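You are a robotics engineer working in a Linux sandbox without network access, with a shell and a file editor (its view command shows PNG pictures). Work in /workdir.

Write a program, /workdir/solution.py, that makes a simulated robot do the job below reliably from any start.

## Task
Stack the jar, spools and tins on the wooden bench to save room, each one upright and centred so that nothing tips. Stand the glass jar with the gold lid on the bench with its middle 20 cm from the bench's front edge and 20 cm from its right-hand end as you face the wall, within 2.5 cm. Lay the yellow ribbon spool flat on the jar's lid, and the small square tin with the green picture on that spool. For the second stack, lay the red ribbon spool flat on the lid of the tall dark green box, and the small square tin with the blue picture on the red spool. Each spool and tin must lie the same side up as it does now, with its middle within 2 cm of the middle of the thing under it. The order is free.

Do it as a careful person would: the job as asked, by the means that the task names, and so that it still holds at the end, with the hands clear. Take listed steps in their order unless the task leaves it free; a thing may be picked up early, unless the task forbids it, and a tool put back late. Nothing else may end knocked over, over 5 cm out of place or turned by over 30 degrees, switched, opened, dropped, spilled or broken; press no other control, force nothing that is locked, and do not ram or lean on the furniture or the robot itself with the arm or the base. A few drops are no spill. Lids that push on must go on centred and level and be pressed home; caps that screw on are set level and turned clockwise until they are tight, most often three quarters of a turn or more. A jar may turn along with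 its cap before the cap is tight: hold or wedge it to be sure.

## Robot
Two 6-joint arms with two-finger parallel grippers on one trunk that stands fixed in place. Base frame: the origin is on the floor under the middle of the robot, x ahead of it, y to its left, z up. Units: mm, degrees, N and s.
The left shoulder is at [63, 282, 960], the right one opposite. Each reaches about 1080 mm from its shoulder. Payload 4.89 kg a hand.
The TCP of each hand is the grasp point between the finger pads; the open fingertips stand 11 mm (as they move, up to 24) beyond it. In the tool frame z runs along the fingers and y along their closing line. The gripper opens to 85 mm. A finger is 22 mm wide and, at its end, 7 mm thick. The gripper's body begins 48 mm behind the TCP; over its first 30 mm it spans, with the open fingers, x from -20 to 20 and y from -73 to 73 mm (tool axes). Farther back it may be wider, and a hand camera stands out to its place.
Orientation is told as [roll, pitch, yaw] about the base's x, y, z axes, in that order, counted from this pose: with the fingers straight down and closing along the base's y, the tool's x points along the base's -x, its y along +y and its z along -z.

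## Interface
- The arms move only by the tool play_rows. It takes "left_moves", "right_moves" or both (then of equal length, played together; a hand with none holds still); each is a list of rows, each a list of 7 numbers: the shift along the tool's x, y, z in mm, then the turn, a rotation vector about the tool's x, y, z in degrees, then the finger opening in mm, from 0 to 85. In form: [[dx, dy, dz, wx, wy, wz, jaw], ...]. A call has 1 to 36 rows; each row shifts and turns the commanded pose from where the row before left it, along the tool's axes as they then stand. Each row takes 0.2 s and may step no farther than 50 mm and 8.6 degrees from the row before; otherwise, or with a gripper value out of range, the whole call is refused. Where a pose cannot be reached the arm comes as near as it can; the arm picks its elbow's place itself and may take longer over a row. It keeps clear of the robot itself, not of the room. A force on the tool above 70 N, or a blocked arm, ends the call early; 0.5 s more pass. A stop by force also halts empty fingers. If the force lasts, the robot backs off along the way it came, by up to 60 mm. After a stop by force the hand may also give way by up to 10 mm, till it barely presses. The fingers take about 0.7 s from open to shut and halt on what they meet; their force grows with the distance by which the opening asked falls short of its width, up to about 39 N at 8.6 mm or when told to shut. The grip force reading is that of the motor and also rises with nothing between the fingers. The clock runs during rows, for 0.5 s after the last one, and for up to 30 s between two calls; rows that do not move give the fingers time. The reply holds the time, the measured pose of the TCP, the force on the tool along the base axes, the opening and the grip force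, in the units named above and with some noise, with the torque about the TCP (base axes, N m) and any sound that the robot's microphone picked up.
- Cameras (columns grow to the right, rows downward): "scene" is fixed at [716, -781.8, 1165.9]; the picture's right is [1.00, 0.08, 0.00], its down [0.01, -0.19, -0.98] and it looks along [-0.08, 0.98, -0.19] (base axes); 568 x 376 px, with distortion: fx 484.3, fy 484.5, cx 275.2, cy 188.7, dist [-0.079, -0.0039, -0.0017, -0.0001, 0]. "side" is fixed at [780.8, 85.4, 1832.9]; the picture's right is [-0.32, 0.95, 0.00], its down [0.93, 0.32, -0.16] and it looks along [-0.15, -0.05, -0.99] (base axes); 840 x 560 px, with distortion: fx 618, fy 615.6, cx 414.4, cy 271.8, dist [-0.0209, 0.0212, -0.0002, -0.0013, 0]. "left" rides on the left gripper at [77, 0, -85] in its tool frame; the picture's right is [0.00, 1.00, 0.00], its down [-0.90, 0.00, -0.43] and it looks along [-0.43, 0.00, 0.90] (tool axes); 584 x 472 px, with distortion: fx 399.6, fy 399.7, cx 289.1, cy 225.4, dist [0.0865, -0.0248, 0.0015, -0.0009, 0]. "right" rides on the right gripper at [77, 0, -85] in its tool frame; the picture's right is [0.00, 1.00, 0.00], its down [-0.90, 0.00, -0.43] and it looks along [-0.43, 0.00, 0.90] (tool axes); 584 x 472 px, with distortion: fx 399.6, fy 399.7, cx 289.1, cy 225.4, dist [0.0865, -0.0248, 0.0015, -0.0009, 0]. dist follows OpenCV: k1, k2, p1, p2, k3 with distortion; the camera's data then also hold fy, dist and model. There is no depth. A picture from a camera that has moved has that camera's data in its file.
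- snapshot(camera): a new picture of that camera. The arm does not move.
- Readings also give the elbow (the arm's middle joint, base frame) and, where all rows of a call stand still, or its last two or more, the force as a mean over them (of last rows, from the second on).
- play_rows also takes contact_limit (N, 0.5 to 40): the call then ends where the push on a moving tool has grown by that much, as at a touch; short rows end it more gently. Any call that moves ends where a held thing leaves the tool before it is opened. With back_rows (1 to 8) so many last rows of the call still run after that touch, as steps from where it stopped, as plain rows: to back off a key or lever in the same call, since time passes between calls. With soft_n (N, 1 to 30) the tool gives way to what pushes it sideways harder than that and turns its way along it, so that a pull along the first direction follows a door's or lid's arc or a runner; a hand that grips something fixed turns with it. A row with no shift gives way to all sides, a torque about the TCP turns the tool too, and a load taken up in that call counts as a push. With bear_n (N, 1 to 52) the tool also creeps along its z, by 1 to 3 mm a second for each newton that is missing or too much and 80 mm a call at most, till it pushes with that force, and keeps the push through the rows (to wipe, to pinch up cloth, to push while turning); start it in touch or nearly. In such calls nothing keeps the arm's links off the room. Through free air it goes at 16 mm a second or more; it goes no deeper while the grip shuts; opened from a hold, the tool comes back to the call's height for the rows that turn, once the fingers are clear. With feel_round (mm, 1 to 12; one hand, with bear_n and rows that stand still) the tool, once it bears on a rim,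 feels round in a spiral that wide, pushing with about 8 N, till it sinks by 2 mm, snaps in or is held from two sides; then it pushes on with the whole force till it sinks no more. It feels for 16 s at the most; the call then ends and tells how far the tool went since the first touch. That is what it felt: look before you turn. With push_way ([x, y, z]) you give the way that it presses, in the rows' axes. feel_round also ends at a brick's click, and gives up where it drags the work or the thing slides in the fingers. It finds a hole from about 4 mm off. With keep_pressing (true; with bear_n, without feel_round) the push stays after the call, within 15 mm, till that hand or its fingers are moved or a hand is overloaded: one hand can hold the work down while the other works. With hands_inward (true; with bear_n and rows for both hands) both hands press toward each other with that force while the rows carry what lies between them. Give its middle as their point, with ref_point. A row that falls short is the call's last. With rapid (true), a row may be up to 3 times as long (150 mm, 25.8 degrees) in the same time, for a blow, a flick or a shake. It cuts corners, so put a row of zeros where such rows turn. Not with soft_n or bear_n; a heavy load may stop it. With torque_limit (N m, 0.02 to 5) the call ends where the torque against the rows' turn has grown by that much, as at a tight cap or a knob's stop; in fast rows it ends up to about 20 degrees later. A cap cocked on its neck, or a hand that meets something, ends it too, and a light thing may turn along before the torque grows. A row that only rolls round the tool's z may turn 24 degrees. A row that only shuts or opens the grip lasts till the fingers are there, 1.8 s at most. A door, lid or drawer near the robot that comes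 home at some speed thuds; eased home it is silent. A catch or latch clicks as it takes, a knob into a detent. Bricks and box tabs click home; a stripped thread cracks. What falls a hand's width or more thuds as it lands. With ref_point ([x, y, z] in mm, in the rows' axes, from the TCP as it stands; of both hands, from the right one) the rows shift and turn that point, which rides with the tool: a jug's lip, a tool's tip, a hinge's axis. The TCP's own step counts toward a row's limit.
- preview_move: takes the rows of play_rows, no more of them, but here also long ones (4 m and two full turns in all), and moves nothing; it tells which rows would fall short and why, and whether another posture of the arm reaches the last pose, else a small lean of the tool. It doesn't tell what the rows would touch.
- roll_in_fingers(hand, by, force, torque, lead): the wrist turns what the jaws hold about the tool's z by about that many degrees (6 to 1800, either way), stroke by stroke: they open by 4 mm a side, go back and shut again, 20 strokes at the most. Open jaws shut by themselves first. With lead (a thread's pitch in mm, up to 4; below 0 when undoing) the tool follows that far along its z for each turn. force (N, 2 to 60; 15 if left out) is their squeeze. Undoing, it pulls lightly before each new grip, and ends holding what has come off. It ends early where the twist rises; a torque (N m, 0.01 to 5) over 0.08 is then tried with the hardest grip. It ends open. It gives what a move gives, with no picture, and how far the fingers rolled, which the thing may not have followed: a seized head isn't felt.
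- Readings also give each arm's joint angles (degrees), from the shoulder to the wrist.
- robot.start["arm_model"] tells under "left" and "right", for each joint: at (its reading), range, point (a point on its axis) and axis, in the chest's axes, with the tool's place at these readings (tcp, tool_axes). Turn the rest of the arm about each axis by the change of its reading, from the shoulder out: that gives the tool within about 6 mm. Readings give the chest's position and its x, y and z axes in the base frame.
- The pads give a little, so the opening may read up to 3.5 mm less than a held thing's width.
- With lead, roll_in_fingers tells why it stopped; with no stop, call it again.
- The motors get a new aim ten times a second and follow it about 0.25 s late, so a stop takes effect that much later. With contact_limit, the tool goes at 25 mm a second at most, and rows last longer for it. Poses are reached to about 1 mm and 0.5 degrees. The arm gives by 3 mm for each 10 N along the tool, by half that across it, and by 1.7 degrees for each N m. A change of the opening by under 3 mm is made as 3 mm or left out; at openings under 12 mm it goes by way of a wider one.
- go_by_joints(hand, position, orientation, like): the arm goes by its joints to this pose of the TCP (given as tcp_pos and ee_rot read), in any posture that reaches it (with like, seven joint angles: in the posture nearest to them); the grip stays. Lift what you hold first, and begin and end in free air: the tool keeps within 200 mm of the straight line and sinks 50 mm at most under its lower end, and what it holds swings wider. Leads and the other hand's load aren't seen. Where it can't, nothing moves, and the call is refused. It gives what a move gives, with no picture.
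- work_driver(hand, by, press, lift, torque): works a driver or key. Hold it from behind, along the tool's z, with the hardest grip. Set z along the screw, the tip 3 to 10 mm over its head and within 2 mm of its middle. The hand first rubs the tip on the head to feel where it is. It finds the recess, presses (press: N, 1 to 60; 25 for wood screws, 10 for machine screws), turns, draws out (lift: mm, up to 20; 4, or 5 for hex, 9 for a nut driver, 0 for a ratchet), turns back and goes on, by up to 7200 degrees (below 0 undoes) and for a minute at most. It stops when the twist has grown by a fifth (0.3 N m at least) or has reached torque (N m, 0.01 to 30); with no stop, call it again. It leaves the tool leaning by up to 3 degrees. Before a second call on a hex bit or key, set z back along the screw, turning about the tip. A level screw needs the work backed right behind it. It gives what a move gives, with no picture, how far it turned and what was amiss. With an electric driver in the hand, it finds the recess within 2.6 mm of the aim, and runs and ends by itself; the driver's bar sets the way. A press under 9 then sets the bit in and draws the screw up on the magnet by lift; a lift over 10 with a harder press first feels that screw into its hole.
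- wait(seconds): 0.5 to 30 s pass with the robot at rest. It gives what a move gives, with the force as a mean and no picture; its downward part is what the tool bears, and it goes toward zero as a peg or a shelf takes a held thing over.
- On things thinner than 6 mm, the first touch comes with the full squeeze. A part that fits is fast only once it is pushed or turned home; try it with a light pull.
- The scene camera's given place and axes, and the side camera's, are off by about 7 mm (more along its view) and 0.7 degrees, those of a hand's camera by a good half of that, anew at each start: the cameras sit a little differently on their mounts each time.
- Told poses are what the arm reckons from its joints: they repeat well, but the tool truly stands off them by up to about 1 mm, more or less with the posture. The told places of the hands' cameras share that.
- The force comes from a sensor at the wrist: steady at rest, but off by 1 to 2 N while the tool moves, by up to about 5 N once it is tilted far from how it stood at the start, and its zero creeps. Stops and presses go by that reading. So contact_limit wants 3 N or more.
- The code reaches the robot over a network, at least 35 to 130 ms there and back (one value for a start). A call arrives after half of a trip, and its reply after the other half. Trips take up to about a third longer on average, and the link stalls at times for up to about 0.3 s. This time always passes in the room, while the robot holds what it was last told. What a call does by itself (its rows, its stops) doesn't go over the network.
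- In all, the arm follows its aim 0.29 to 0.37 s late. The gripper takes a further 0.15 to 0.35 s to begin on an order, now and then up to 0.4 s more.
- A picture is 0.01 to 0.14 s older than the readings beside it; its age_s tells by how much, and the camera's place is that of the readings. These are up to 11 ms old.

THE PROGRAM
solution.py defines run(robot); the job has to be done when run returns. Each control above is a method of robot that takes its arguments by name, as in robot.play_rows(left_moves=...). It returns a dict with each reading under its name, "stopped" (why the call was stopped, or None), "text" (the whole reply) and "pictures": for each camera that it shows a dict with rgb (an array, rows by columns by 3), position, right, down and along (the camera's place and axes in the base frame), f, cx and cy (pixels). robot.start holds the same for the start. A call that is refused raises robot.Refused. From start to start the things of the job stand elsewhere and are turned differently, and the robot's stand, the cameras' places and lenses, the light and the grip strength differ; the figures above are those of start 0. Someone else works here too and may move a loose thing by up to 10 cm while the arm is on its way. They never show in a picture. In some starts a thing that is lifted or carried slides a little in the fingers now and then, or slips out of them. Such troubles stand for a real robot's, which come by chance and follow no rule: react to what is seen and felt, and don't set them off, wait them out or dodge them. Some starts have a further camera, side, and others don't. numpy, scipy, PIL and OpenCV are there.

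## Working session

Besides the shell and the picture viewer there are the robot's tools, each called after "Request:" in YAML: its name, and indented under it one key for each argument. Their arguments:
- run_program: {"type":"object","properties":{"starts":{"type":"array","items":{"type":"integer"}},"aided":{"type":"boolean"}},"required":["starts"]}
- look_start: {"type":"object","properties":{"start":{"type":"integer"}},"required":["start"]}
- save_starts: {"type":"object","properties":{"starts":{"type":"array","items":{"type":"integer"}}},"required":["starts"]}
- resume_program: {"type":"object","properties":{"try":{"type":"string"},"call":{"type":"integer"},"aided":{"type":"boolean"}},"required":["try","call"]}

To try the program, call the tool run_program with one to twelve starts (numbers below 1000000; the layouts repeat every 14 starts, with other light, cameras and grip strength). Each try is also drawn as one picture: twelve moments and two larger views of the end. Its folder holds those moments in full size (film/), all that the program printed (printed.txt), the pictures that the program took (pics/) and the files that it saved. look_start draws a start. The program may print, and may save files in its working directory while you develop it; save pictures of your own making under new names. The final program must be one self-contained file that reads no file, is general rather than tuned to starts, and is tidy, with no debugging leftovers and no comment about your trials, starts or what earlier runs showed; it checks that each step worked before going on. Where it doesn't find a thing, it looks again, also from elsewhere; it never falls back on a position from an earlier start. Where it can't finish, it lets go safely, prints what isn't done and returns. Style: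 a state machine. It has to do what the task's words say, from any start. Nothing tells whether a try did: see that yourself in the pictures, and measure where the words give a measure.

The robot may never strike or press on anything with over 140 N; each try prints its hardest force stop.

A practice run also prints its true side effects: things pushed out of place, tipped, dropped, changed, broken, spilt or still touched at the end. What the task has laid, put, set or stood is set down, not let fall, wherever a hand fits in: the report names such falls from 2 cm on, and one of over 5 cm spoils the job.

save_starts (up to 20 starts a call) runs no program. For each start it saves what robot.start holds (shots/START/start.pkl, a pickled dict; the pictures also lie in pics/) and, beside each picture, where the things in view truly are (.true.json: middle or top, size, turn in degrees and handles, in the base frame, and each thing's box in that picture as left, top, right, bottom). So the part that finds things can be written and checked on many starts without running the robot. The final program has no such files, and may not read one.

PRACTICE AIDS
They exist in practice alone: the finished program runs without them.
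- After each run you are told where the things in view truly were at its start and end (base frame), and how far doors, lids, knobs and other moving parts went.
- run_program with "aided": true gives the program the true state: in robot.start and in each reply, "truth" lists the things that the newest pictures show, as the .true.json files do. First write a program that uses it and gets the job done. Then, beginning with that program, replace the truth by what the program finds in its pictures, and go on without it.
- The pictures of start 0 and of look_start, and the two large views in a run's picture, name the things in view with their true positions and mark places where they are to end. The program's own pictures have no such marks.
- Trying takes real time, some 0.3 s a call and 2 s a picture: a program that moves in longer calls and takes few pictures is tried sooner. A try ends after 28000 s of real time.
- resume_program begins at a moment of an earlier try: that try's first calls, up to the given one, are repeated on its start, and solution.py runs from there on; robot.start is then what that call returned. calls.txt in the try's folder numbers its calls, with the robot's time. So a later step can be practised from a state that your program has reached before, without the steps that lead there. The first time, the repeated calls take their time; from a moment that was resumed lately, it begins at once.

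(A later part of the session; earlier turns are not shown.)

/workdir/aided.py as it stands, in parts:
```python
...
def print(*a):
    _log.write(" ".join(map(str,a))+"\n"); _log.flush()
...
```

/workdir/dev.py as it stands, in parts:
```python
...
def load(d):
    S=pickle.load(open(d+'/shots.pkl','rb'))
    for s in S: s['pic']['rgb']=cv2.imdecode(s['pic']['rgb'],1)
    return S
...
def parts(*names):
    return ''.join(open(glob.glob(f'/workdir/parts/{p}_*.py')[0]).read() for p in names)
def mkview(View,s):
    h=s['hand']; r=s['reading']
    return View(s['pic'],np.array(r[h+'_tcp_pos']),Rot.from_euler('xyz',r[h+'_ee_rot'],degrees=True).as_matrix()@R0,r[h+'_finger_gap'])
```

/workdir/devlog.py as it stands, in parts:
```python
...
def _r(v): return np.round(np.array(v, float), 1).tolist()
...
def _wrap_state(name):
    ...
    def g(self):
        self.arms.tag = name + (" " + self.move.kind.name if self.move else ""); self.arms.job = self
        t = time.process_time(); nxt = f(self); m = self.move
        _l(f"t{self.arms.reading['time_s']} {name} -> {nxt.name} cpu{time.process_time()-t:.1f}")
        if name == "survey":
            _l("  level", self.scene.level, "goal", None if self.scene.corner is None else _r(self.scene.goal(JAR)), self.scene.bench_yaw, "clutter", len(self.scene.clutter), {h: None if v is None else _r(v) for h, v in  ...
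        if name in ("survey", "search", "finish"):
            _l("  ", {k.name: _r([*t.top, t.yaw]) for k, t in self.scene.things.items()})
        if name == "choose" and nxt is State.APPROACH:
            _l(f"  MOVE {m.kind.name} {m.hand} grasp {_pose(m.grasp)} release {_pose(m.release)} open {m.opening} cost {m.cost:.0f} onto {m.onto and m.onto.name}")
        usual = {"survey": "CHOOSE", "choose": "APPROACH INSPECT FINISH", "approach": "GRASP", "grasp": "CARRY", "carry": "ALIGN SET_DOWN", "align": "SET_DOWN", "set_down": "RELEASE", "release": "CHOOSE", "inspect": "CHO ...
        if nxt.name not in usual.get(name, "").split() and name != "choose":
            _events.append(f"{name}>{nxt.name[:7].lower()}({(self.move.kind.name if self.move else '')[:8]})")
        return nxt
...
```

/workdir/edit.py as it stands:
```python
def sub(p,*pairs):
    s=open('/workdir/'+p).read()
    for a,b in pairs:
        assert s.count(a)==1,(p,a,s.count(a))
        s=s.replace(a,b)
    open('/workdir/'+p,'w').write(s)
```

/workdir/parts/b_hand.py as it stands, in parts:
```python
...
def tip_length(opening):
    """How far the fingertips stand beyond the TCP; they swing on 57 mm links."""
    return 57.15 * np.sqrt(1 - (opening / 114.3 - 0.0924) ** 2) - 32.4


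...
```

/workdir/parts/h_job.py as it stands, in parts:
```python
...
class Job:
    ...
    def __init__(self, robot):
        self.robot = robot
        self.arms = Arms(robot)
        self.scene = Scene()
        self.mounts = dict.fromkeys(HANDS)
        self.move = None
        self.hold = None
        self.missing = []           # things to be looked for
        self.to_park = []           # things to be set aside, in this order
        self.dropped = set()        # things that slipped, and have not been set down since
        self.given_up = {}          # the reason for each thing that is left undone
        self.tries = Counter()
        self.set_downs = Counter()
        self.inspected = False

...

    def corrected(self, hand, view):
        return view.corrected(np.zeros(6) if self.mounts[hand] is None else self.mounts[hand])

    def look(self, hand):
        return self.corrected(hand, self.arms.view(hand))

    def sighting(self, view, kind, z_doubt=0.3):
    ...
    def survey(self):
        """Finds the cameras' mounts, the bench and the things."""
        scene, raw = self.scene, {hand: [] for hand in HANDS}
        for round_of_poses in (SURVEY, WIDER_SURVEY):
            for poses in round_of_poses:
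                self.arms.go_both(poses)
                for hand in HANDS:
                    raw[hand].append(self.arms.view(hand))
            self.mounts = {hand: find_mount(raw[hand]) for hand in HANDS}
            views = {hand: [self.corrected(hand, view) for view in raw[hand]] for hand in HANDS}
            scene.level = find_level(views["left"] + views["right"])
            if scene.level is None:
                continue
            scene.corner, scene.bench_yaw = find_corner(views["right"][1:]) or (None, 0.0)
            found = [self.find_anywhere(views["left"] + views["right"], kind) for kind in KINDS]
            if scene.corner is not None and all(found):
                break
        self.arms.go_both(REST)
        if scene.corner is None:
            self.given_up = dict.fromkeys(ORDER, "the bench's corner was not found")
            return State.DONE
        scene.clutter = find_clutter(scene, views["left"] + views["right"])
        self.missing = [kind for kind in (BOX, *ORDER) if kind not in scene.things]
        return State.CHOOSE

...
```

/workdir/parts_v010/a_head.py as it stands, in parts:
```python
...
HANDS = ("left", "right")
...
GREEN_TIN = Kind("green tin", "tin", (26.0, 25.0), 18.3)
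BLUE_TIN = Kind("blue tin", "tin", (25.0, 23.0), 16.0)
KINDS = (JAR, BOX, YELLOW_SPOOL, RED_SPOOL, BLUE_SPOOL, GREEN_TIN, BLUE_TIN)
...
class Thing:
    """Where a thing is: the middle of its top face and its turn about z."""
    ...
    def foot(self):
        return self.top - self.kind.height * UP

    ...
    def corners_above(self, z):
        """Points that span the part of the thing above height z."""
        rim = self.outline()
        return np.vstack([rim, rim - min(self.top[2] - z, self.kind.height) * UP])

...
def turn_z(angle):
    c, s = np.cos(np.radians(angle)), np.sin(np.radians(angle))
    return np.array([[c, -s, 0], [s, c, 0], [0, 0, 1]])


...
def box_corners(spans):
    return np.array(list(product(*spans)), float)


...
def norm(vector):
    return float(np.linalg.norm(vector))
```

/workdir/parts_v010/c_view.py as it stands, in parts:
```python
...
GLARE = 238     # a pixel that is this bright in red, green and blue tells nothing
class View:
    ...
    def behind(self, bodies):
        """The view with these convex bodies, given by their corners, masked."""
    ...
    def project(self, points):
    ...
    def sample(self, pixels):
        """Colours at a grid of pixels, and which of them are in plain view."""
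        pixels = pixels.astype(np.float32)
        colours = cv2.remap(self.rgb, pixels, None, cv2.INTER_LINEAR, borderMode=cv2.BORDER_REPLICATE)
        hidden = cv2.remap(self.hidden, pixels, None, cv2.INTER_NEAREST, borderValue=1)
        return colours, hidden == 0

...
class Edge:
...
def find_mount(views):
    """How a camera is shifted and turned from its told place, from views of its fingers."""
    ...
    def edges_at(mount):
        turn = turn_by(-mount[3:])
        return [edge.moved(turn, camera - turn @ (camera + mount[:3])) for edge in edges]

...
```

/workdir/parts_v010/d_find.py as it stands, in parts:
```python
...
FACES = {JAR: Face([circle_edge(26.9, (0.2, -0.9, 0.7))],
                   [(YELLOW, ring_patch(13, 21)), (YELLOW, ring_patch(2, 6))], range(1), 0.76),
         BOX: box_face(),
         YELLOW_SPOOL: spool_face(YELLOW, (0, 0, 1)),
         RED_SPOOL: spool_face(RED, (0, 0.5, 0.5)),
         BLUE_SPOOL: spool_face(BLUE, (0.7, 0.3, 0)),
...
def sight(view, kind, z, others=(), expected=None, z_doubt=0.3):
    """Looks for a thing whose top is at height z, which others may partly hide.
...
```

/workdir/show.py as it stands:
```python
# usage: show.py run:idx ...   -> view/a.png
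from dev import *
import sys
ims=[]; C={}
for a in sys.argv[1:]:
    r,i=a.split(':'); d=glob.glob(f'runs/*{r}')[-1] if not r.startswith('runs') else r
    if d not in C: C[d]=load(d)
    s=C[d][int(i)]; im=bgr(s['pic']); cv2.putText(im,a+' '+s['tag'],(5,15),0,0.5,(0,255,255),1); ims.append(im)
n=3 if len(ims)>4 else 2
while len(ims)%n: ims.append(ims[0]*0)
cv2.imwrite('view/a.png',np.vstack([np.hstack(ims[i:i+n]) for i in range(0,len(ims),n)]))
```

```bash
cd /workdir; sed -n 10,32p runs/014_start139/log.txt | cut -c1-260; python3 show.py 014_start139:1 014_start139:6 014_start139:7 014_start139:8 014_start139:10 014_start139:12; cat parts/c_view.py
```

```text
      rows 29 left t36.6 at [478.5, 478.7, 1149.0] gap 85.1 F [0.3, -0.3, 0.2]  
t36.6 survey -> CHOOSE cpu19.3
  level 849.964672954713 goal [818.1, -327.5, 850.0] 0.0 clutter 43 {'left': [2.5, 3.0, -8.9, -0.1, -0.0, 0.2], 'right': [-1.0, 6.0, -1.9, 0.1, -0.1, 0.0]}
   {'jar': [765.7, 14.3, 941.0, 0.0], 'dark green box': [869.7, 70.8, 958.9, 179.9], 'yellow spool': [646.8, -56.1, 878.0, 2.1], 'red spool': [729.5, 109.2, 878.0, 2.7], 'blue spool': [720.2, 300.9, 878.0, -0.0], 'green tin': [856.5, -173.0, 868.4, 190.5], 'bl
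t36.6 choose -> APPROACH cpu0.5
  MOVE jar right grasp [765.7, 14.3, 906.0] y22 t0 release [818.1, -327.5, 906.0] y-3 t0 open 80 cost 1 onto None
      rows 22 right t42.6 at [766.3, 14.4, 1016.3] gap 80.3 F [-0.4, -0.3, -0.1]  
    pic 6 right
    see dark green box [871.0, 64.2, 958.9] y180 q0.47 s0.60 shift 6.8
    see jar None
t42.6 approach -> CHOOSE cpu3.8
t42.6 choose -> SEARCH cpu0.0
      rows 22 right t51.6 at [478.0, -479.5, 1148.6] gap 80.3 F [-0.1, 0.2, -0.2]  
      rows 20 left t56.4 at [718.0, 32.7, 1120.8] gap 85.1 F [-0.4, 0.2, 0.0]  
    pic 7 left
    see dark green box [870.5, 62.5, 958.9] y180 q0.48 s0.75 shift 8.3
    see green tin [856.1, -167.5, 868.4] y282 q0.63 s0.74 shift 6.2
t56.4 search -> CHOOSE cpu2.3
   {'dark green box': [869.7, 70.8, 958.9, 179.9], 'yellow spool': [647.4, -56.0, 878.0, 0.0], 'red spool': [730.0, 109.4, 878.0, 0.0], 'blue spool': [720.2, 300.9, 878.0, -0.0], 'green tin': [856.5, -173.0, 868.4, 190.5], 'blue tin': [814.3, 363.1, 866.0, 27.
t56.4 choose -> APPROACH cpu0.5
  MOVE jar right grasp [766.3, 14.4, 906.0] y-8 t0 release [818.1, -327.5, 906.0] y-3 t0 open 80 cost 2 onto None
      rows 20 left t64.0 at [481.0, 480.5, 1150.1] gap 85.1 F [0.4, -0.5, 0.1]  
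      rows 22 right t69.2 at [766.0, 14.3, 1016.9] gap 80.3 F [-0.3, -0.2, -0.4]  
# ------------------------------------------------------- pictures and edges

GREY = np.full(3, 1 / 3)
GLARE = 238     # a pixel that is this bright in red, green and blue tells nothing


class View:
    """One picture of a hand camera, with the pose of the camera and of its hand."""

    def __init__(self, picture, tcp, tool_axes, gap):
        self.lens = picture
        self.rgb = np.asarray(picture["rgb"], np.float32)
        self.origin = np.array(picture["position"], float)
        self.axes = np.array([picture[axis] for axis in ("right", "down", "along")], float)
        self.tcp, self.tool_axes, self.gap = tcp, tool_axes, gap
        self.hidden = np.zeros(self.rgb.shape[:2], np.uint8)

    def in_tool_frame(self):
        view = copy(self)
        view.origin = (self.origin - self.tcp) @ self.tool_axes
        view.axes = self.axes @ self.tool_axes
        return view

    def corrected(self, mount):
        """The view with the camera shifted and turned on its mount, and the fingers masked."""
        view = copy(self)
        view.origin = self.origin + self.tool_axes @ mount[:3]
        view.axes = self.axes @ turn_by(self.tool_axes @ mount[3:]).T
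        return view.behind(box_corners(box) @ self.tool_axes.T + self.tcp
                           for box in finger_boxes(self.gap))

    def behind(self, bodies):
        """The view with these convex bodies, given by their corners, masked."""
        view = copy(self)
        view.hidden = self.hidden.copy()
        for corners in bodies:
            if ((corners - self.origin) @ self.axes[2]).min() > -20:
                outline = cv2.convexHull(self.project(corners).round().astype(np.int32))
                cv2.fillConvexPoly(view.hidden, outline, 1)
        return view

    def project(self, points):
        lens = self.lens
        k1, k2, p1, p2, k3 = lens.get("dist", np.zeros(5))
        seen = (points - self.origin) @ self.axes.T
        x, y = np.moveaxis(np.clip(seen[..., :2] / np.maximum(seen[..., 2:], 1.0), -1.2, 1.2), -1, 0)
        r2 = x * x + y * y
        bulge = 1 + r2 * (k1 + r2 * (k2 + r2 * k3))
        column = x * bulge + 2 * p1 * x * y + p2 * (r2 + 2 * x * x)
        row = y * bulge + 2 * p2 * x * y + p1 * (r2 + 2 * y * y)
        return np.stack([lens["f"] * column + lens["cx"],
                         lens.get("fy", lens["f"]) * row + lens["cy"]], axis=-1)

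    def sample(self, pixels):
        """Colours at a grid of pixels, and which of them are in plain view."""
        pixels = pixels.astype(np.float32)
        colours = cv2.remap(self.rgb, pixels, None, cv2.INTER_LINEAR, borderMode=cv2.BORDER_REPLICATE)
        hidden = cv2.remap(self.hidden, pixels, None, cv2.INTER_NEAREST, borderValue=1)
        return colours, hidden == 0

    def from_above(self, xs, ys, z):
        """The level plane at height z, as a picture indexed by x and y."""
        return self.sample(self.project(np.stack(np.broadcast_arrays(xs[:, None], ys, z), axis=-1)))

    def pixel_size(self, point):
        return norm(point - self.origin) / self.lens["f"]


@dataclass
class Edge:
    """Points on an edge, the ways along and across it, and how the colour changes across.

    Each row of changes weighs red, green and blue; any one of them may show the edge.
    """
    points: np.ndarray
    along: np.ndarray
    across: np.ndarray
    changes: np.ndarray

    def moved(self, axes, shift):
        return Edge(self.points @ axes.T + shift, self.along @ axes.T, self.across @ axes.T, self.changes)


def line_edge(start, end, across, changes, count):
    along = np.subtract(end, start) / norm(np.subtract(end, start))
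    return Edge(np.linspace(start, end, count), np.tile(along, (count, 1)),
                np.tile(np.array(across, float), (count, 1)), np.atleast_2d(changes))


def circle_edge(radius, changes, count=48):
    about = np.linspace(0, 2 * np.pi, count, endpoint=False)
    across = np.c_[np.cos(about), np.sin(about), np.zeros(count)]
    return Edge(radius * across, np.cross(UP, across), across, np.atleast_2d(changes))


def rectangle_edge(half, changes, middle=(0, 0), count=10):
    along = np.linspace(-0.85, 0.85, count)
    points, across = [], []
    for x, y in ((1, 0), (-1, 0), (0, 1), (0, -1)):
        points += [(middle[0] + half[0] * (x + y * s), middle[1] + half[1] * (y + x * s), 0) for s in along]
        across += [(x, y, 0)] * count
    return Edge(np.array(points, float), np.cross(UP, across), np.array(across, float), np.atleast_2d(changes))


def trace_edge(view, edge, reach):
    """Looks across an edge for where it really is, up to reach pixels either way.

    Gives the pixels found, the picture's normals there, the contrast (0 where
    nothing was found) and which points are in plain view.
    """
    pixels = view.project(edge.points)
    along = view.project(edge.points + edge.along) - pixels
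    normals = along[:, ::-1] * [1, -1] / np.maximum(np.hypot(*along.T), 1e-6)[:, None]
    outward = view.project(edge.points + edge.across) - pixels
    normals *= np.sign((normals * outward).sum(axis=1))[:, None]
    steps = np.arange(-reach - 2, reach + 2.1, 0.5)
    lines = pixels[:, None] + steps[:, None] * normals[:, None]
    sideways = normals[:, None, ::-1] * [1, -1]
    samples = [view.sample(lines + offset * sideways) for offset in (-1, 0, 1)]
    colours = sum(colours for colours, _ in samples) / 3
    close = np.abs(steps) <= 2
    visible = samples[1][1][:, close].all(axis=1) & (colours[:, close].min(axis=(1, 2)) < GLARE)
    slope = ndimage.gaussian_filter1d(colours, 1.6, axis=1, order=1) * 2
    response = (slope @ edge.changes.T).max(axis=2) * samples[1][1]
    is_peak = np.zeros(response.shape, bool)
    is_peak[:, 3:-3] = (response[:, 3:-3] >= response[:, 2:-4]) & (response[:, 3:-3] > response[:, 4:-2])
    liking = np.where(is_peak, response * np.exp(-0.5 * (steps / reach) ** 2), 0)
    best = np.clip(liking.argmax(axis=1), 1, len(steps) - 2)
    before, peak, after = (response[np.arange(len(best)), best + k] for k in (-1, 0, 1))
    fine = np.clip((after - before) / np.maximum(2 * (2 * peak - before - after), 1e-6), -1, 1)
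    found = pixels + (steps[best] + fine / 2)[:, None] * normals
    return found, normals, np.where(visible & (liking.max(axis=1) > 0), peak, 0), visible


def fit_edges(views, edges_at, guess, spread, reaches=(5, 3, 2), slack=1.2):
    """Adjusts a model's numbers till its edges lie on those in the views.

    edges_at(numbers) gives the model's edges; spread tells how far each number may
    stray from the guess. Gives the numbers, the share of the edges that is in plain
    view, and the share of that which lies within slack pixels of a seen edge.
    """
    guess, spread = np.array(guess, float), np.array(spread, float)
    numbers = guess
    for reach in reaches:
        traces = [trace_edge(view, edge, reach) for view in views for edge in edges_at(numbers)]
        found, normals, contrast, visible = map(np.concatenate, zip(*traces))
        weight = contrast / (contrast + 4)

        def offsets(trial):
            points = np.vstack([edge.points for edge in edges_at(trial)])
            return ((np.vstack([view.project(points) for view in views]) - found) * normals).sum(axis=1)

        def misfit(trial):
            off = offsets(trial) / (reach / 4)
            return np.r_[weight * off / (1 + off ** 2) ** 0.4, (trial - guess) / spread]

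        numbers = optimize.least_squares(misfit, numbers, x_scale=spread, max_nfev=12).x
    matched = (np.abs(offsets(numbers)) < slack) & (contrast > 1.5)
    return numbers, visible.mean(), matched.sum() / max(visible.sum(), 1)


# -------------------------------------------------- the cameras' true mounts

def pad_edges(gap):
    """The outlines of the grey finger plates that face the camera, in the tool frame."""
    root, end = tip_length(gap) - 37.2, tip_length(gap) - 3.0
    edges = []
    for side in (-1, 1):
        inner, outer = side * (gap / 2 + 1.55), side * (gap / 2 + 6.7)
        first, last = inner + side * 0.8, outer - side * 0.8
        edges += [line_edge((11, inner, root + 1), (11, inner, end - 1), (0, -side, 0), -GREY, 16),
                  line_edge((11, outer, root + 1), (11, outer, end - 10), (0, side, 0), -GREY, 12),
                  line_edge((11, first, root), (11, last, root), (0, 0, -1), -GREY, 8),
                  line_edge((11, first, end), (11, last, end), (0, 0, 1), [GREY, -GREY, (0.7, 0, -0.7)], 8)]
    return edges


def find_mount(views):
    """How a camera is shifted and turned from its told place, from views of its fingers."""
    views = [view.in_tool_frame() for view in views]
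    camera, axes = np.mean([view.origin for view in views], axis=0), np.mean([view.axes for view in views], axis=0)
    for view in views:
        view.origin, view.axes = camera, axes
    edges = pad_edges(np.mean([view.gap for view in views]))
    points = np.vstack([edge.points for edge in edges])
    across = np.vstack([edge.across for edge in edges])
    steps = np.arange(-15, 15.1, 1.25)
    shifts = np.stack(np.meshgrid(steps, steps, steps), axis=-1).reshape(-1, 1, 3)
    blurred = copy(views[0])
    blurred.rgb = cv2.GaussianBlur(np.median([view.rgb for view in views], axis=0), (0, 0), 2)
    inside, outside = (blurred.sample(blurred.project(points + way * across - shifts))[0] for way in (-1, 1))
    greyness = [colours.min(axis=2) - np.ptp(colours, axis=2) for colours in (inside, outside)]
    shift = shifts[np.tanh((greyness[0] - greyness[1]) / 40).sum(axis=1).argmax(), 0]

    def edges_at(mount):
        turn = turn_by(-mount[3:])
        return [edge.moved(turn, camera - turn @ (camera + mount[:3])) for edge in edges]

    mount, _, matched = fit_edges(views, edges_at, [*shift, 0, 0, 0], [4, 4, 4, 0.12, 0.12, 0.12], (8, 5, 3))
    return mount if matched > 0.5 else None
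```

View /workdir/view/a.png

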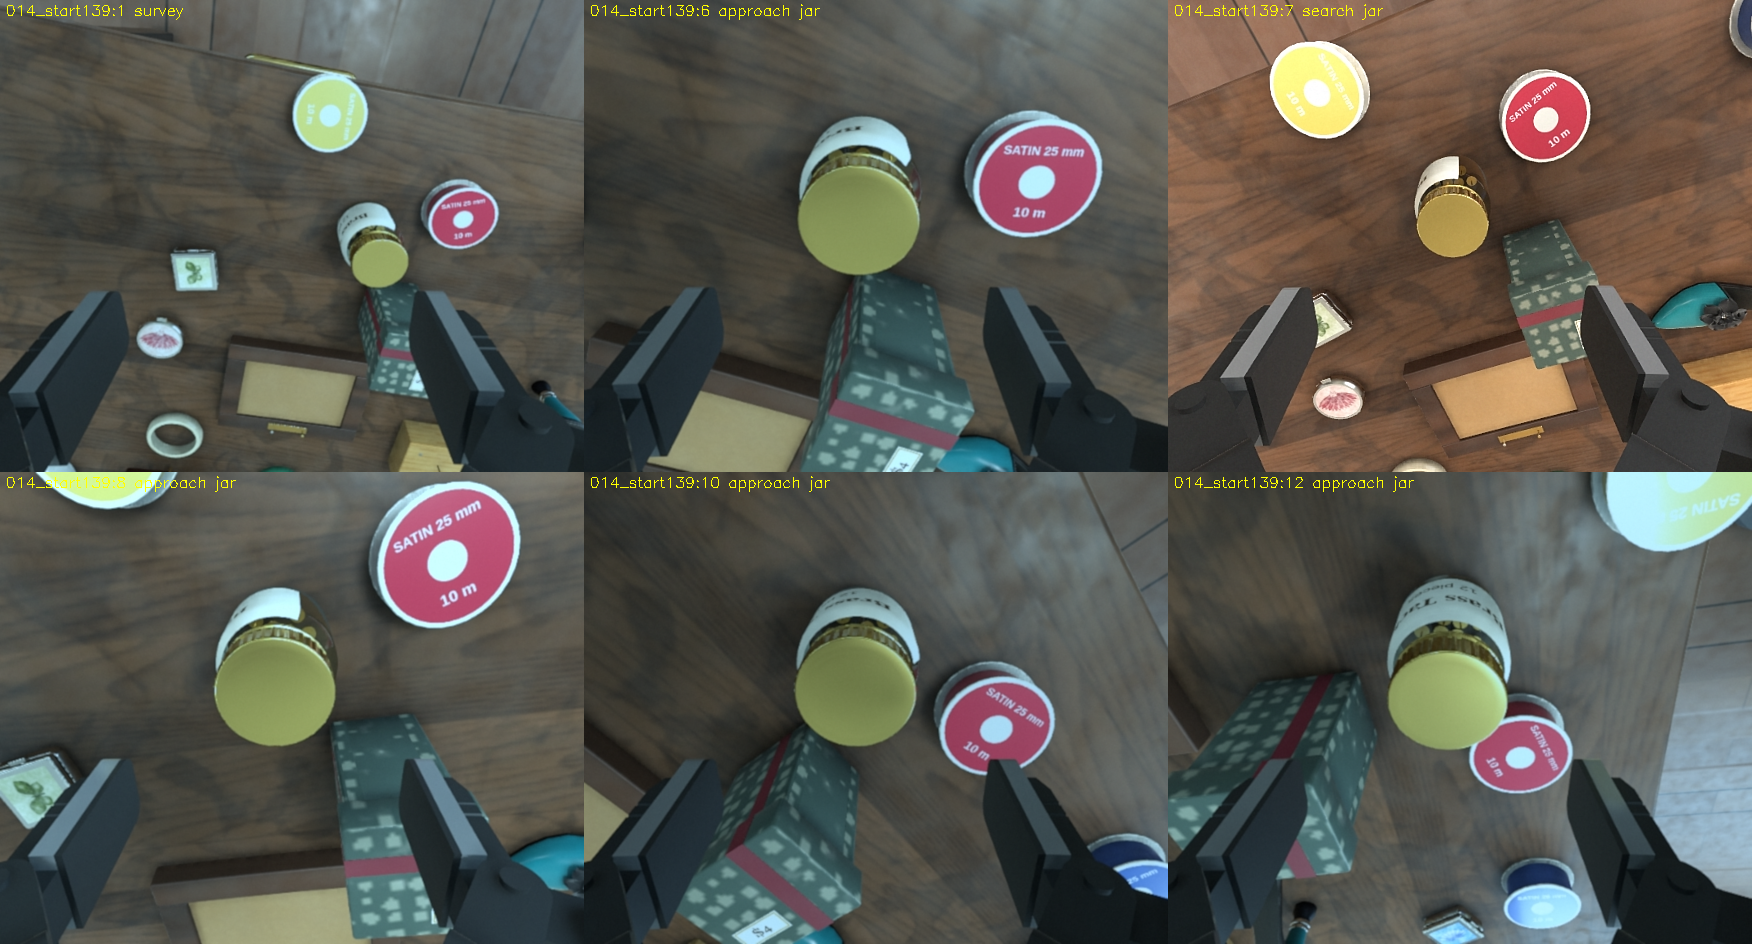

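```bash
cd /workdir; cat > t_wb.py <<'EOF'
from dev import *
import sys
from multiprocessing import Pool
exec(parts(*'abcdef'))
K={k.name:k for k in KINDS}
def med(v,P):
    c,vis=v.sample(v.project(P)[None]); return np.median(c[vis],axis=0) if vis.mean()>0.5 else None
def one(d):
    A=load(d); S=[s for s in A if s['tag'].startswith('survey')][:6]
    out=dict(d=d,refs={},obs=[]); M={}
    for h in HANDS:
        raw=[mkview(View,s) for s in S if s['hand']==h]; M[h]=m=find_mount(raw)
        pl=[];body=[];wood=[]
        for v in raw:
            w=v.corrected(m); w.hidden=w.hidden*0; t=tip_length(v.gap)
            P=np.vstack([box_corners([[11],s*(v.gap/2+np.linspace(3,5.2,3)),np.linspace(t-34,t-8,10)]) for s in (-1,1)])
            pl.append(med(w,P@v.tool_axes.T+v.tcp))
            P=np.vstack([box_corners([np.linspace(-8,8,4),[s*(v.gap/2)],np.linspace(t-34,t-8,10)]) for s in (-1,1)])
            body.append(med(w,P@v.tool_axes.T+v.tcp))
            wood.append(np.median(v.rgb[100:280].reshape(-1,3),axis=0))
        out['refs'][h]=dict(plate=np.array(pl),body=np.array(body),wood=np.array(wood))
    for i,s in enumerate(A[:-1]):
        if not s['things']: continue
        v=mkview(View,s).corrected(M[s['hand']]); T={K[n]:Thing(K[n],*t) for n,t in A[i+1]['things'].items() if n in s['things'] and norm(t[0]-s['things'][n][0])<4}
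        tag=s['tag'].split(' ',1)
        if tag[0] not in('approach','release','inspect'): continue
        for k,t in T.items():
            if any(o.foot[2]>t.top[2]-7 and norm(o.xy-t.xy)<40 for o in T.values() if o is not t): continue
            w=v.behind(o.corners_above(t.top[2]) for o in T.values() if o.kind!=k and o.top[2]>t.top[2]+4)
            if norm(t.top-v.origin)>330: continue
            cs=[med(w,p@turn_z(t.yaw).T+t.top) for _,p in FACES[k].patches]
            if all(c is not None for c in cs): out['obs'].append((i,s['hand'],k.name,np.array(cs)))
    return out
if __name__=='__main__':
    cv2.setNumThreads(1)
    D=sorted(d for g in ('007','009','010','014','011','012','013') for d in glob.glob(f'runs/{g}*'))
    with Pool(2) as p: R=p.map(one,D)
    pickle.dump(R,open('wb.pkl','wb'))
EOF
export OMP_NUM_THREADS=1 OPENBLAS_NUM_THREADS=1; time python3 t_wb.py; cat > t_wb2.py <<'EOF'
import pickle,numpy as np,cv2
R=pickle.load(open('wb.pkl','rb'))
def hsv(c): return cv2.cvtColor((np.clip(c,0,255)/255).astype(np.float32)[None,None],cv2.COLOR_RGB2HSV)[0,0]
for ref in (None,'plate','body','wood'):
    print('==',ref)
    mean=None if ref is None else np.exp(np.mean([np.log(np.median(r['refs'][h][ref],axis=0)) for r in R for h in r['refs']],axis=0)); print(mean)
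    for name,pi in (('jar',0),('yellow spool',0),('yellow spool',1),('red spool',0),('green tin',0),('green tin',1),('blue tin',0),('dark green box',0),('dark green box',1),('dark green box',2)):
        V=[]
        for r in R:
            for i,h,n,cs in r['obs']:
                if n!=name or cs[pi].max()>250: continue
                g=np.ones(3)
                if ref: g=mean/np.median(r['refs'][h][ref],axis=0); g/=np.exp(np.log(g).mean())
                V.append(hsv(cs[pi]*g))
        V=np.array(V)
        if 'red' in name or pi==2: V[:,0]=(V[:,0]+180)%360-180
        print(f'{name:15}{pi}',len(V),'hue',np.percentile(V[:,0],[0,2,50,98,100]).round(),'sat',np.percentile(V[:,1],[0,2,50,98,100]).round(2),'v',np.percentile(V[:,2],[0,2]).round(2))
EOF
python3 t_wb2.py
```

```text
== None
None
jar            0 89 hue [41. 41. 45. 50. 52.] sat [0.45 0.48 0.54 0.58 0.58] v [0.5  0.53]
yellow spool   0 93 hue [42. 43. 50. 86. 88.] sat [0.12 0.23 0.48 0.58 0.59] v [0.69 0.71]
yellow spool   1 59 hue [  3.   4.  84. 341. 344.] sat [0.   0.01 0.03 0.25 0.36] v [0.5  0.71]
red spool      0 112 hue [-142.  -42.   -9.   -4.   -4.] sat [0.14 0.24 0.63 0.68 0.68] v [0.55 0.65]
green tin      0 185 hue [ 56.  70.  83. 100. 103.] sat [0.12 0.22 0.29 0.36 0.38] v [0.39 0.46]
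green tin      1 139 hue [ 37.  51.  74. 115. 119.] sat [0.04 0.05 0.11 0.17 0.18] v [0.61 0.68]
blue tin       0 128 hue [199. 203. 212. 217. 218.] sat [0.21 0.22 0.34 0.41 0.41] v [0.71 0.73]
dark green box 0 19 hue [ 20.  25.  63. 180. 198.] sat [0.02 0.02 0.05 0.24 0.29] v [0.65 0.66]
dark green box 1 29 hue [ 77.  78. 132. 179. 179.] sat [0.09 0.09 0.12 0.3  0.31] v [0.32 0.36]
dark green box 2 29 hue [-24. -23.  -4.  66. 125.] sat [0.12 0.17 0.44 0.5  0.51] v [0.41 0.42]
== plate
[125.7687   127.3283   127.595985]
jar            0 89 hue [44. 45. 46. 47. 48.] sat [0.47 0.5  0.53 0.55 0.55] v [0.48 0.52]
yellow spool   0 93 hue [46. 46. 49. 62. 71.] sat [0.08 0.22 0.5  0.55 0.56] v [0.67 0.73]
yellow spool   1 59 hue [ 12.  18. 152. 221. 249.] sat [0.01 0.01 0.02 0.07 0.35] v [0.5  0.71]
red spool      0 112 hue [-11. -11.  -7.  -6.  -5.] sat [0.16 0.41 0.63 0.68 0.68] v [0.57 0.65]
green tin      0 185 hue [ 76.  80.  86.  91. 144.] sat [0.06 0.2  0.29 0.35 0.36] v [0.4  0.47]
green tin      1 139 hue [ 64.  66.  81. 133. 167.] sat [0.02 0.03 0.12 0.14 0.15] v [0.61 0.69]
blue tin       0 128 hue [193. 204. 212. 216. 217.] sat [0.18 0.23 0.34 0.37 0.38] v [0.69 0.73]
dark green box 0 19 hue [  7.  19.  99. 247. 258.] sat [0.   0.01 0.03 0.11 0.11] v [0.65 0.66]
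dark green box 1 29 hue [ 83.  97. 131. 160. 162.] sat [0.08 0.08 0.11 0.15 0.16] v [0.32 0.36]
dark green box 2 29 hue [ -9.  -8.  -5.  63. 118.] sat [0.12 0.15 0.46 0.51 0.51] v [0.4  0.41]
== body
[50.72744  48.618347 46.583206]
jar            0 89 hue [44. 44. 46. 49. 50.] sat [0.46 0.51 0.53 0.55 0.55] v [0.48 0.53]
yellow spool   0 93 hue [43. 43. 49. 65. 66.] sat [0.08 0.22 0.5  0.57 0.58] v [0.66 0.72]
yellow spool   1 59 hue [ 24.  25. 115. 240. 243.] sat [0.01 0.01 0.03 0.1  0.35] v [0.5  0.72]
red spool      0 112 hue [-11. -10.  -8.  -4.   0.] sat [0.19 0.43 0.63 0.68 0.68] v [0.57 0.64]
green tin      0 185 hue [ 79.  81.  85.  91. 145.] sat [0.06 0.2  0.3  0.34 0.37] v [0.39 0.46]
green tin      1 139 hue [ 51.  68.  80. 151. 175.] sat [0.03 0.04 0.11 0.15 0.15] v [0.61 0.69]
blue tin       0 128 hue [189. 204. 212. 216. 216.] sat [0.18 0.23 0.34 0.4  0.41] v [0.69 0.73]
dark green box 0 19 hue [ 23.  28.  84. 288. 308.] sat [0.01 0.01 0.04 0.11 0.11] v [0.65 0.66]
dark green box 1 29 hue [ 81.  86. 132. 157. 159.] sat [0.08 0.08 0.11 0.16 0.16] v [0.32 0.36]
dark green box 2 29 hue [ -8.  -8.  -5.  62. 118.] sat [0.11 0.14 0.46 0.53 0.53] v [0.39 0.41]
== wood
[113.098015  86.111595  69.15205 ]
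jar            0 89 hue [44. 44. 46. 47. 48.] sat [0.47 0.5  0.53 0.56 0.57] v [0.48 0.53]
yellow spool   0 93 hue [46. 46. 50. 63. 73.] sat [0.08 0.2  0.49 0.56 0.58] v [0.66 0.72]
yellow spool   1 59 hue [  6.  40. 147. 310. 350.] sat [0.   0.   0.04 0.09 0.35] v [0.5  0.72]
red spool      0 112 hue [-13. -11.  -8.  -6.  -6.] sat [0.15 0.41 0.63 0.67 0.68] v [0.56 0.65]
green tin      0 185 hue [ 75.  78.  85.  90. 155.] sat [0.06 0.21 0.3  0.35 0.38] v [0.39 0.46]
green tin      1 139 hue [ 66.  67.  80. 153. 191.] sat [0.02 0.03 0.12 0.16 0.17] v [0.61 0.68]
blue tin       0 128 hue [192. 202. 212. 216. 217.] sat [0.18 0.23 0.34 0.38 0.39] v [0.71 0.74]
dark green box 0 19 hue [  5.   7.  81. 224. 226.] sat [0.01 0.01 0.04 0.11 0.11] v [0.65 0.66]
dark green box 1 29 hue [ 92.  99. 132. 157. 157.] sat [0.07 0.08 0.11 0.15 0.15] v [0.32 0.36]
dark green box 2 29 hue [ -9.  -8.  -6.  67. 129.] sat [0.12 0.15 0.45 0.51 0.51] v [0.39 0.41]
real	0m39.057s
user	1m6.617s
sys	0m4.881s
```

```bash
cd /workdir; cp -r parts parts_v014; python3 - <<'EOF'
from edit import sub
sub('parts/c_view.py',
('''class View:
''','''@dataclass
class Calibration:
    """How a camera is shifted and turned from its told place, and the gains that undo its colour cast."""
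    mount: np.ndarray = field(default_factory=lambda: np.zeros(6))
    gains: np.ndarray = field(default_factory=lambda: np.ones(3, np.float32))


class View:
'''),
('''    def corrected(self, mount):
        """The view with the camera shifted and turned on its mount, and the fingers masked."""
        view = copy(self)
''','''    def corrected(self, calibration):
        """The view from the camera's true place, in true colours, with the fingers masked."""
        view, mount = copy(self), calibration.mount
        view.rgb = np.where(self.rgb.min(axis=2, keepdims=True) > GLARE,
                            self.rgb, np.minimum(self.rgb * calibration.gains, 255))
'''),
("# -------------------------------------------------- the cameras' true mounts","# --------------------------------------------------- calibrating the cameras"),
('''def find_mount(views):
    """How a camera is shifted and turned from its told place, from views of its fingers."""
''','''def calibrate(views):
    """Finds a camera's mount and colour cast from the grey plates on its fingers."""
'''),
('''    return mount if matched > 0.5 else None
''','''    if matched < 0.5:
        return Calibration()
    plates = np.vstack([edge.points - 2.5 * edge.across for edge in edges_at(mount)])
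    grey = np.median([view.sample(view.project(plates)[None])[0][0] for view in views], axis=(0, 1))
    return Calibration(mount, np.cbrt(grey.prod()) / grey)
'''))
sub('parts/h_job.py',
("        self.mounts = dict.fromkeys(HANDS)\n","        self.calibrations = {}\n"),
('''    def corrected(self, hand, view):
        return view.corrected(np.zeros(6) if self.mounts[hand] is None else self.mounts[hand])

    def look(self, hand):
        return self.corrected(hand, self.arms.view(hand))
''','''    def look(self, hand):
        return self.arms.view(hand).corrected(self.calibrations[hand])
'''),
('''"""Finds the cameras' mounts, the bench and the things."""''','''"""Calibrates the cameras, and finds the bench and the things."""'''),
('''            self.mounts = {hand: find_mount(raw[hand]) for hand in HANDS}
            views = {hand: [self.corrected(hand, view) for view in raw[hand]] for hand in HANDS}
''','''            self.calibrations = {hand: calibrate(raw[hand]) for hand in HANDS}
            views = {hand: [view.corrected(self.calibrations[hand]) for view in raw[hand]] for hand in HANDS}
'''))
sub('devlog.py',("{h: None if v is None else _r(v) for h, v in self.mounts.items()}","{h: (_r(v.mount), v.gains.round(2)) for h, v in self.calibrations.items()}"))
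EOF
sed -i 's/find_mount/calibrate/' t_case.py t_wb.py
cat > t_reg.py <<'EOF'
# regression of sightings on stored pictures: t_reg.py OUT.pkl [nowb]
from dev import *
import sys
from multiprocessing import Pool
exec(parts(*'abcdef'))
K={k.name:k for k in KINDS}
def one(d):
    A=load(d); S=[s for s in A if s['tag'].startswith('survey')][:6]
    C={h:calibrate([mkview(View,s) for s in S if s['hand']==h]) for h in HANDS}
    gains={h:C[h].gains.copy() for h in HANDS}
    if 'nowb' in sys.argv:
        for c in C.values(): c.gains[:]=1
    out=[]; V=[mkview(View,s).corrected(C[s['hand']]) for s in S]
    n0=next(i for i,s in enumerate(A) if s['things']); T0={K[n]:Thing(K[n],*t) for n,t in A[n0]['things'].items()}
    for i,v in enumerate(V):
        for k,t in T0.items():
            f=sight(v,k,t.top[2],[o for o in T0.values() if o.kind!=k])
            out.append((i,'survey',k.name,f and f.quality,f and norm(f.thing.xy-t.xy)))
    for i,s in enumerate(A[:60]):
        tag=s['tag'].split(' ',1)
        if tag[0] not in('approach','release','grasp','inspect') or len(tag)<2: continue
        k=K[tag[1]]; T={K[n]:Thing(K[n],*t) for n,t in s['things'].items()}
        if tag[0]=='inspect': k=min((GREEN_TIN,BLUE_TIN),key=lambda k:norm(T[k].xy-s['pic']['position'][:2]))
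        v=mkview(View,s).corrected(C[s['hand']])
        f=sight(v,k,T[k].top[2],T.values(),T[k].top,1)
        out.append((i,tag[0],k.name,f and f.quality,f and norm(f.thing.xy-T[k].xy)))
    return d,gains,out
if __name__=='__main__':
    cv2.setNumThreads(1)
    D=sorted(d for g in ('007','009','010','014','015','016','017','018','019') for d in glob.glob(f'runs/{g}*'))
    with Pool(2) as p: R=p.map(one,D,chunksize=1)
    pickle.dump(R,open(sys.argv[1],'wb'))
EOF
cat > t_reg2.py <<'EOF'
import pickle,sys,numpy as np
from collections import defaultdict
for f in sys.argv[1:]:
    R=pickle.load(open(f,'rb')); G=defaultdict(list)
    for d,g,out in R:
        for i,tag,n,q,e in out: G[n,tag].append((q or 0,e or 0,d,i))
    print('==',f)
    for n in sorted({k[0] for k in G}):
        print(f'{n:15}',*[f"{tag[:4]} none {sum(v[0]==0 for v in G[n,tag])}/{len(G[n,tag])} q5 {np.percentile([v[0] for v in G[n,tag] if v[0]],5):.2f} far {sum(v[1]>12 for v in G[n,tag])} |" for tag in ('survey','approach','grasp','release') if G[n,tag]])
EOF
export OMP_NUM_THREADS=1 OPENBLAS_NUM_THREADS=1; time python3 t_reg.py reg_wb.pkl
```

```text
real	5m2.876s
user	9m41.004s
sys	0m7.207s
```

```bash
cd /workdir; export OMP_NUM_THREADS=1 OPENBLAS_NUM_THREADS=1; time python3 t_reg.py reg_nowb.pkl nowb; python3 t_reg2.py reg_nowb.pkl reg_wb.pkl; python3 -c "
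import pickle,numpy as np
R=pickle.load(open('reg_wb.pkl','rb')); G=[(round(float(np.ptp(np.log(g[h]))),2),d[5:],h,g[h].round(2)) for d,g,_ in R for h in g]
for x in sorted(G,key=lambda x:-x[0])[:6]: print(*x)
print(np.median([x[0] for x in G]))"
```

```text
== reg_nowb.pkl
blue spool      surv none 114/228 q5 0.71 far 0 |
blue tin        surv none 105/228 q5 0.66 far 0 | appr none 0/56 q5 0.62 far 1 | gras none 4/92 q5 0.74 far 3 | rele none 0/37 q5 0.83 far 0 |
dark green box  surv none 153/228 q5 0.64 far 0 |
green tin       surv none 144/228 q5 0.54 far 0 | appr none 0/43 q5 0.62 far 2 | gras none 2/79 q5 0.53 far 2 | rele none 0/36 q5 0.72 far 0 |
jar             surv none 151/228 q5 0.83 far 2 | appr none 20/59 q5 0.80 far 0 | gras none 33/76 q5 0.62 far 0 | rele none 0/38 q5 0.82 far 1 |
red spool       surv none 98/228 q5 0.80 far 0 | appr none 0/39 q5 0.88 far 0 | gras none 0/78 q5 0.68 far 0 | rele none 0/38 q5 0.85 far 0 |
yellow spool    surv none 137/228 q5 0.71 far 0 | appr none 0/37 q5 0.92 far 0 | gras none 1/74 q5 0.72 far 0 | rele none 0/37 q5 0.94 far 0 |
== reg_wb.pkl
blue spool      surv none 114/228 q5 0.72 far 0 |
blue tin        surv none 112/228 q5 0.61 far 1 | appr none 0/56 q5 0.58 far 1 | gras none 4/92 q5 0.66 far 3 | rele none 0/37 q5 0.65 far 0 |
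dark green box  surv none 149/228 q5 0.64 far 0 |
green tin       surv none 139/228 q5 0.53 far 0 | appr none 0/43 q5 0.61 far 2 | gras none 2/79 q5 0.52 far 2 | rele none 0/36 q5 0.71 far 0 |
jar             surv none 149/228 q5 0.82 far 2 | appr none 2/59 q5 0.76 far 0 | gras none 33/76 q5 0.62 far 0 | rele none 0/38 q5 0.81 far 1 |
red spool       surv none 97/228 q5 0.79 far 0 | appr none 0/39 q5 0.88 far 0 | gras none 0/78 q5 0.68 far 0 | rele none 0/38 q5 0.85 far 0 |
yellow spool    surv none 138/228 q5 0.73 far 0 | appr none 0/37 q5 0.93 far 0 | gras none 0/74 q5 0.72 far 0 | rele none 0/37 q5 0.94 far 0 |
0.35 014_start139 right [1.22 0.96 0.86]
0.14 007_start111 right [0.94 0.99 1.07]
0.11 010_start135 left [1.06 1.   0.95]
0.1 007_start105 right [0.95 1.   1.05]
0.1 007_start107 right [1.07 0.97 0.96]
0.1 007_start109 left [1.06 0.99 0.96]
0.04
real	3m58.445s
user	7m39.268s
sys	0m6.530s
```

```bash
cd /workdir; cat > t_reg3.py <<'EOF'
import pickle,sys
A,B=(pickle.load(open(f,'rb')) for f in sys.argv[1:3])
for (d,g,a),(_,g2,b) in zip(A,B):
    L=[]
    for x,y in zip(a,b):
        if (y[3] or 0)<(x[3] or 0)-0.12 or ((y[4] or 0)>12 and (y[4]<45 or y[1]=='survey')) or (y[1]=='approach' and not y[3]): L.append(f"{x[0]}:{x[1][:4]} {x[2]} {x[3] or 0:.2f}>{y[3] or 0:.2f} e{y[4] or 0:.0f};")
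    if L: print(d[5:],*L)
EOF
python3 t_reg3.py reg_nowb.pkl reg_wb.pkl
```

```text
007_start104 1:surv jar 0.80>0.00 e0; 1:surv yellow spool 0.91>0.73 e3;
007_start105 15:rele jar 0.94>0.88 e20;
007_start106 13:gras jar 1.00>0.81 e0; 15:rele jar 0.94>0.81 e0;
007_start108 1:surv blue tin 0.71>0.00 e0;
007_start109 0:surv blue tin 0.70>0.00 e0; 2:surv blue tin 0.76>0.00 e0; 5:surv yellow spool 0.64>0.00 e0; 34:appr blue tin 0.86>0.50 e2; 35:gras blue tin 0.86>0.64 e0; 38:rele blue tin 0.84>0.43 e1;
009_start112 2:surv jar 0.00>0.78 e84;
010_start126 0:surv blue tin 0.66>0.00 e0; 2:surv jar 0.78>0.00 e0; 29:rele blue tin 0.83>0.71 e1; 30:insp blue tin 0.81>0.66 e0;
010_start129 27:gras blue tin 0.72>0.57 e0;
010_start130 2:surv blue tin 0.64>0.00 e0; 4:surv blue tin 0.91>0.00 e0;
010_start134 25:appr blue tin 0.63>0.49 e0; 26:gras blue tin 0.74>0.52 e0;
014_start137 4:surv yellow spool 0.62>0.00 e0;
014_start139 18:appr jar 0.00>0.00 e0; 50:appr jar 0.00>0.00 e0;
014_start140 2:surv jar 0.00>0.80 e85;
014_start143 0:surv blue tin 0.75>0.00 e0; 2:surv blue tin 0.94>0.77 e0; 4:surv blue tin 0.91>0.57 e1; 29:rele blue tin 0.89>0.57 e1;
014_start144 5:surv yellow spool 0.82>0.63 e2;
014_start145 0:surv blue tin 0.77>0.56 e492; 2:surv blue tin 0.97>0.81 e0; 4:surv blue tin 0.85>0.00 e0;
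```

```bash
cd /workdir; python3 show.py 007_start109:38 014_start143:29 014_start145:0 014_start140:2 014_start139:18 007_start105:15; python3 -c "
import pickle
for d,g,_ in pickle.load(open('reg_wb.pkl','rb')):
    if d[-3:] in ('109','143','145','140'): print(d,{h:v.round(2) for h,v in g.items()})"
```

```text
runs/007_start109 {'left': array([1.06, 0.99, 0.96], dtype=float32), 'right': array([0.99, 1.  , 1.02], dtype=float32)}
runs/014_start140 {'left': array([0.97, 1.  , 1.04], dtype=float32), 'right': array([1.  , 0.99, 1.01], dtype=float32)}
runs/014_start143 {'left': array([1.05, 1.  , 0.96], dtype=float32), 'right': array([0.99, 1.  , 1.01], dtype=float32)}
runs/014_start145 {'left': array([1.03, 1.  , 0.98], dtype=float32), 'right': array([1.04, 1.  , 0.96], dtype=float32)}
```

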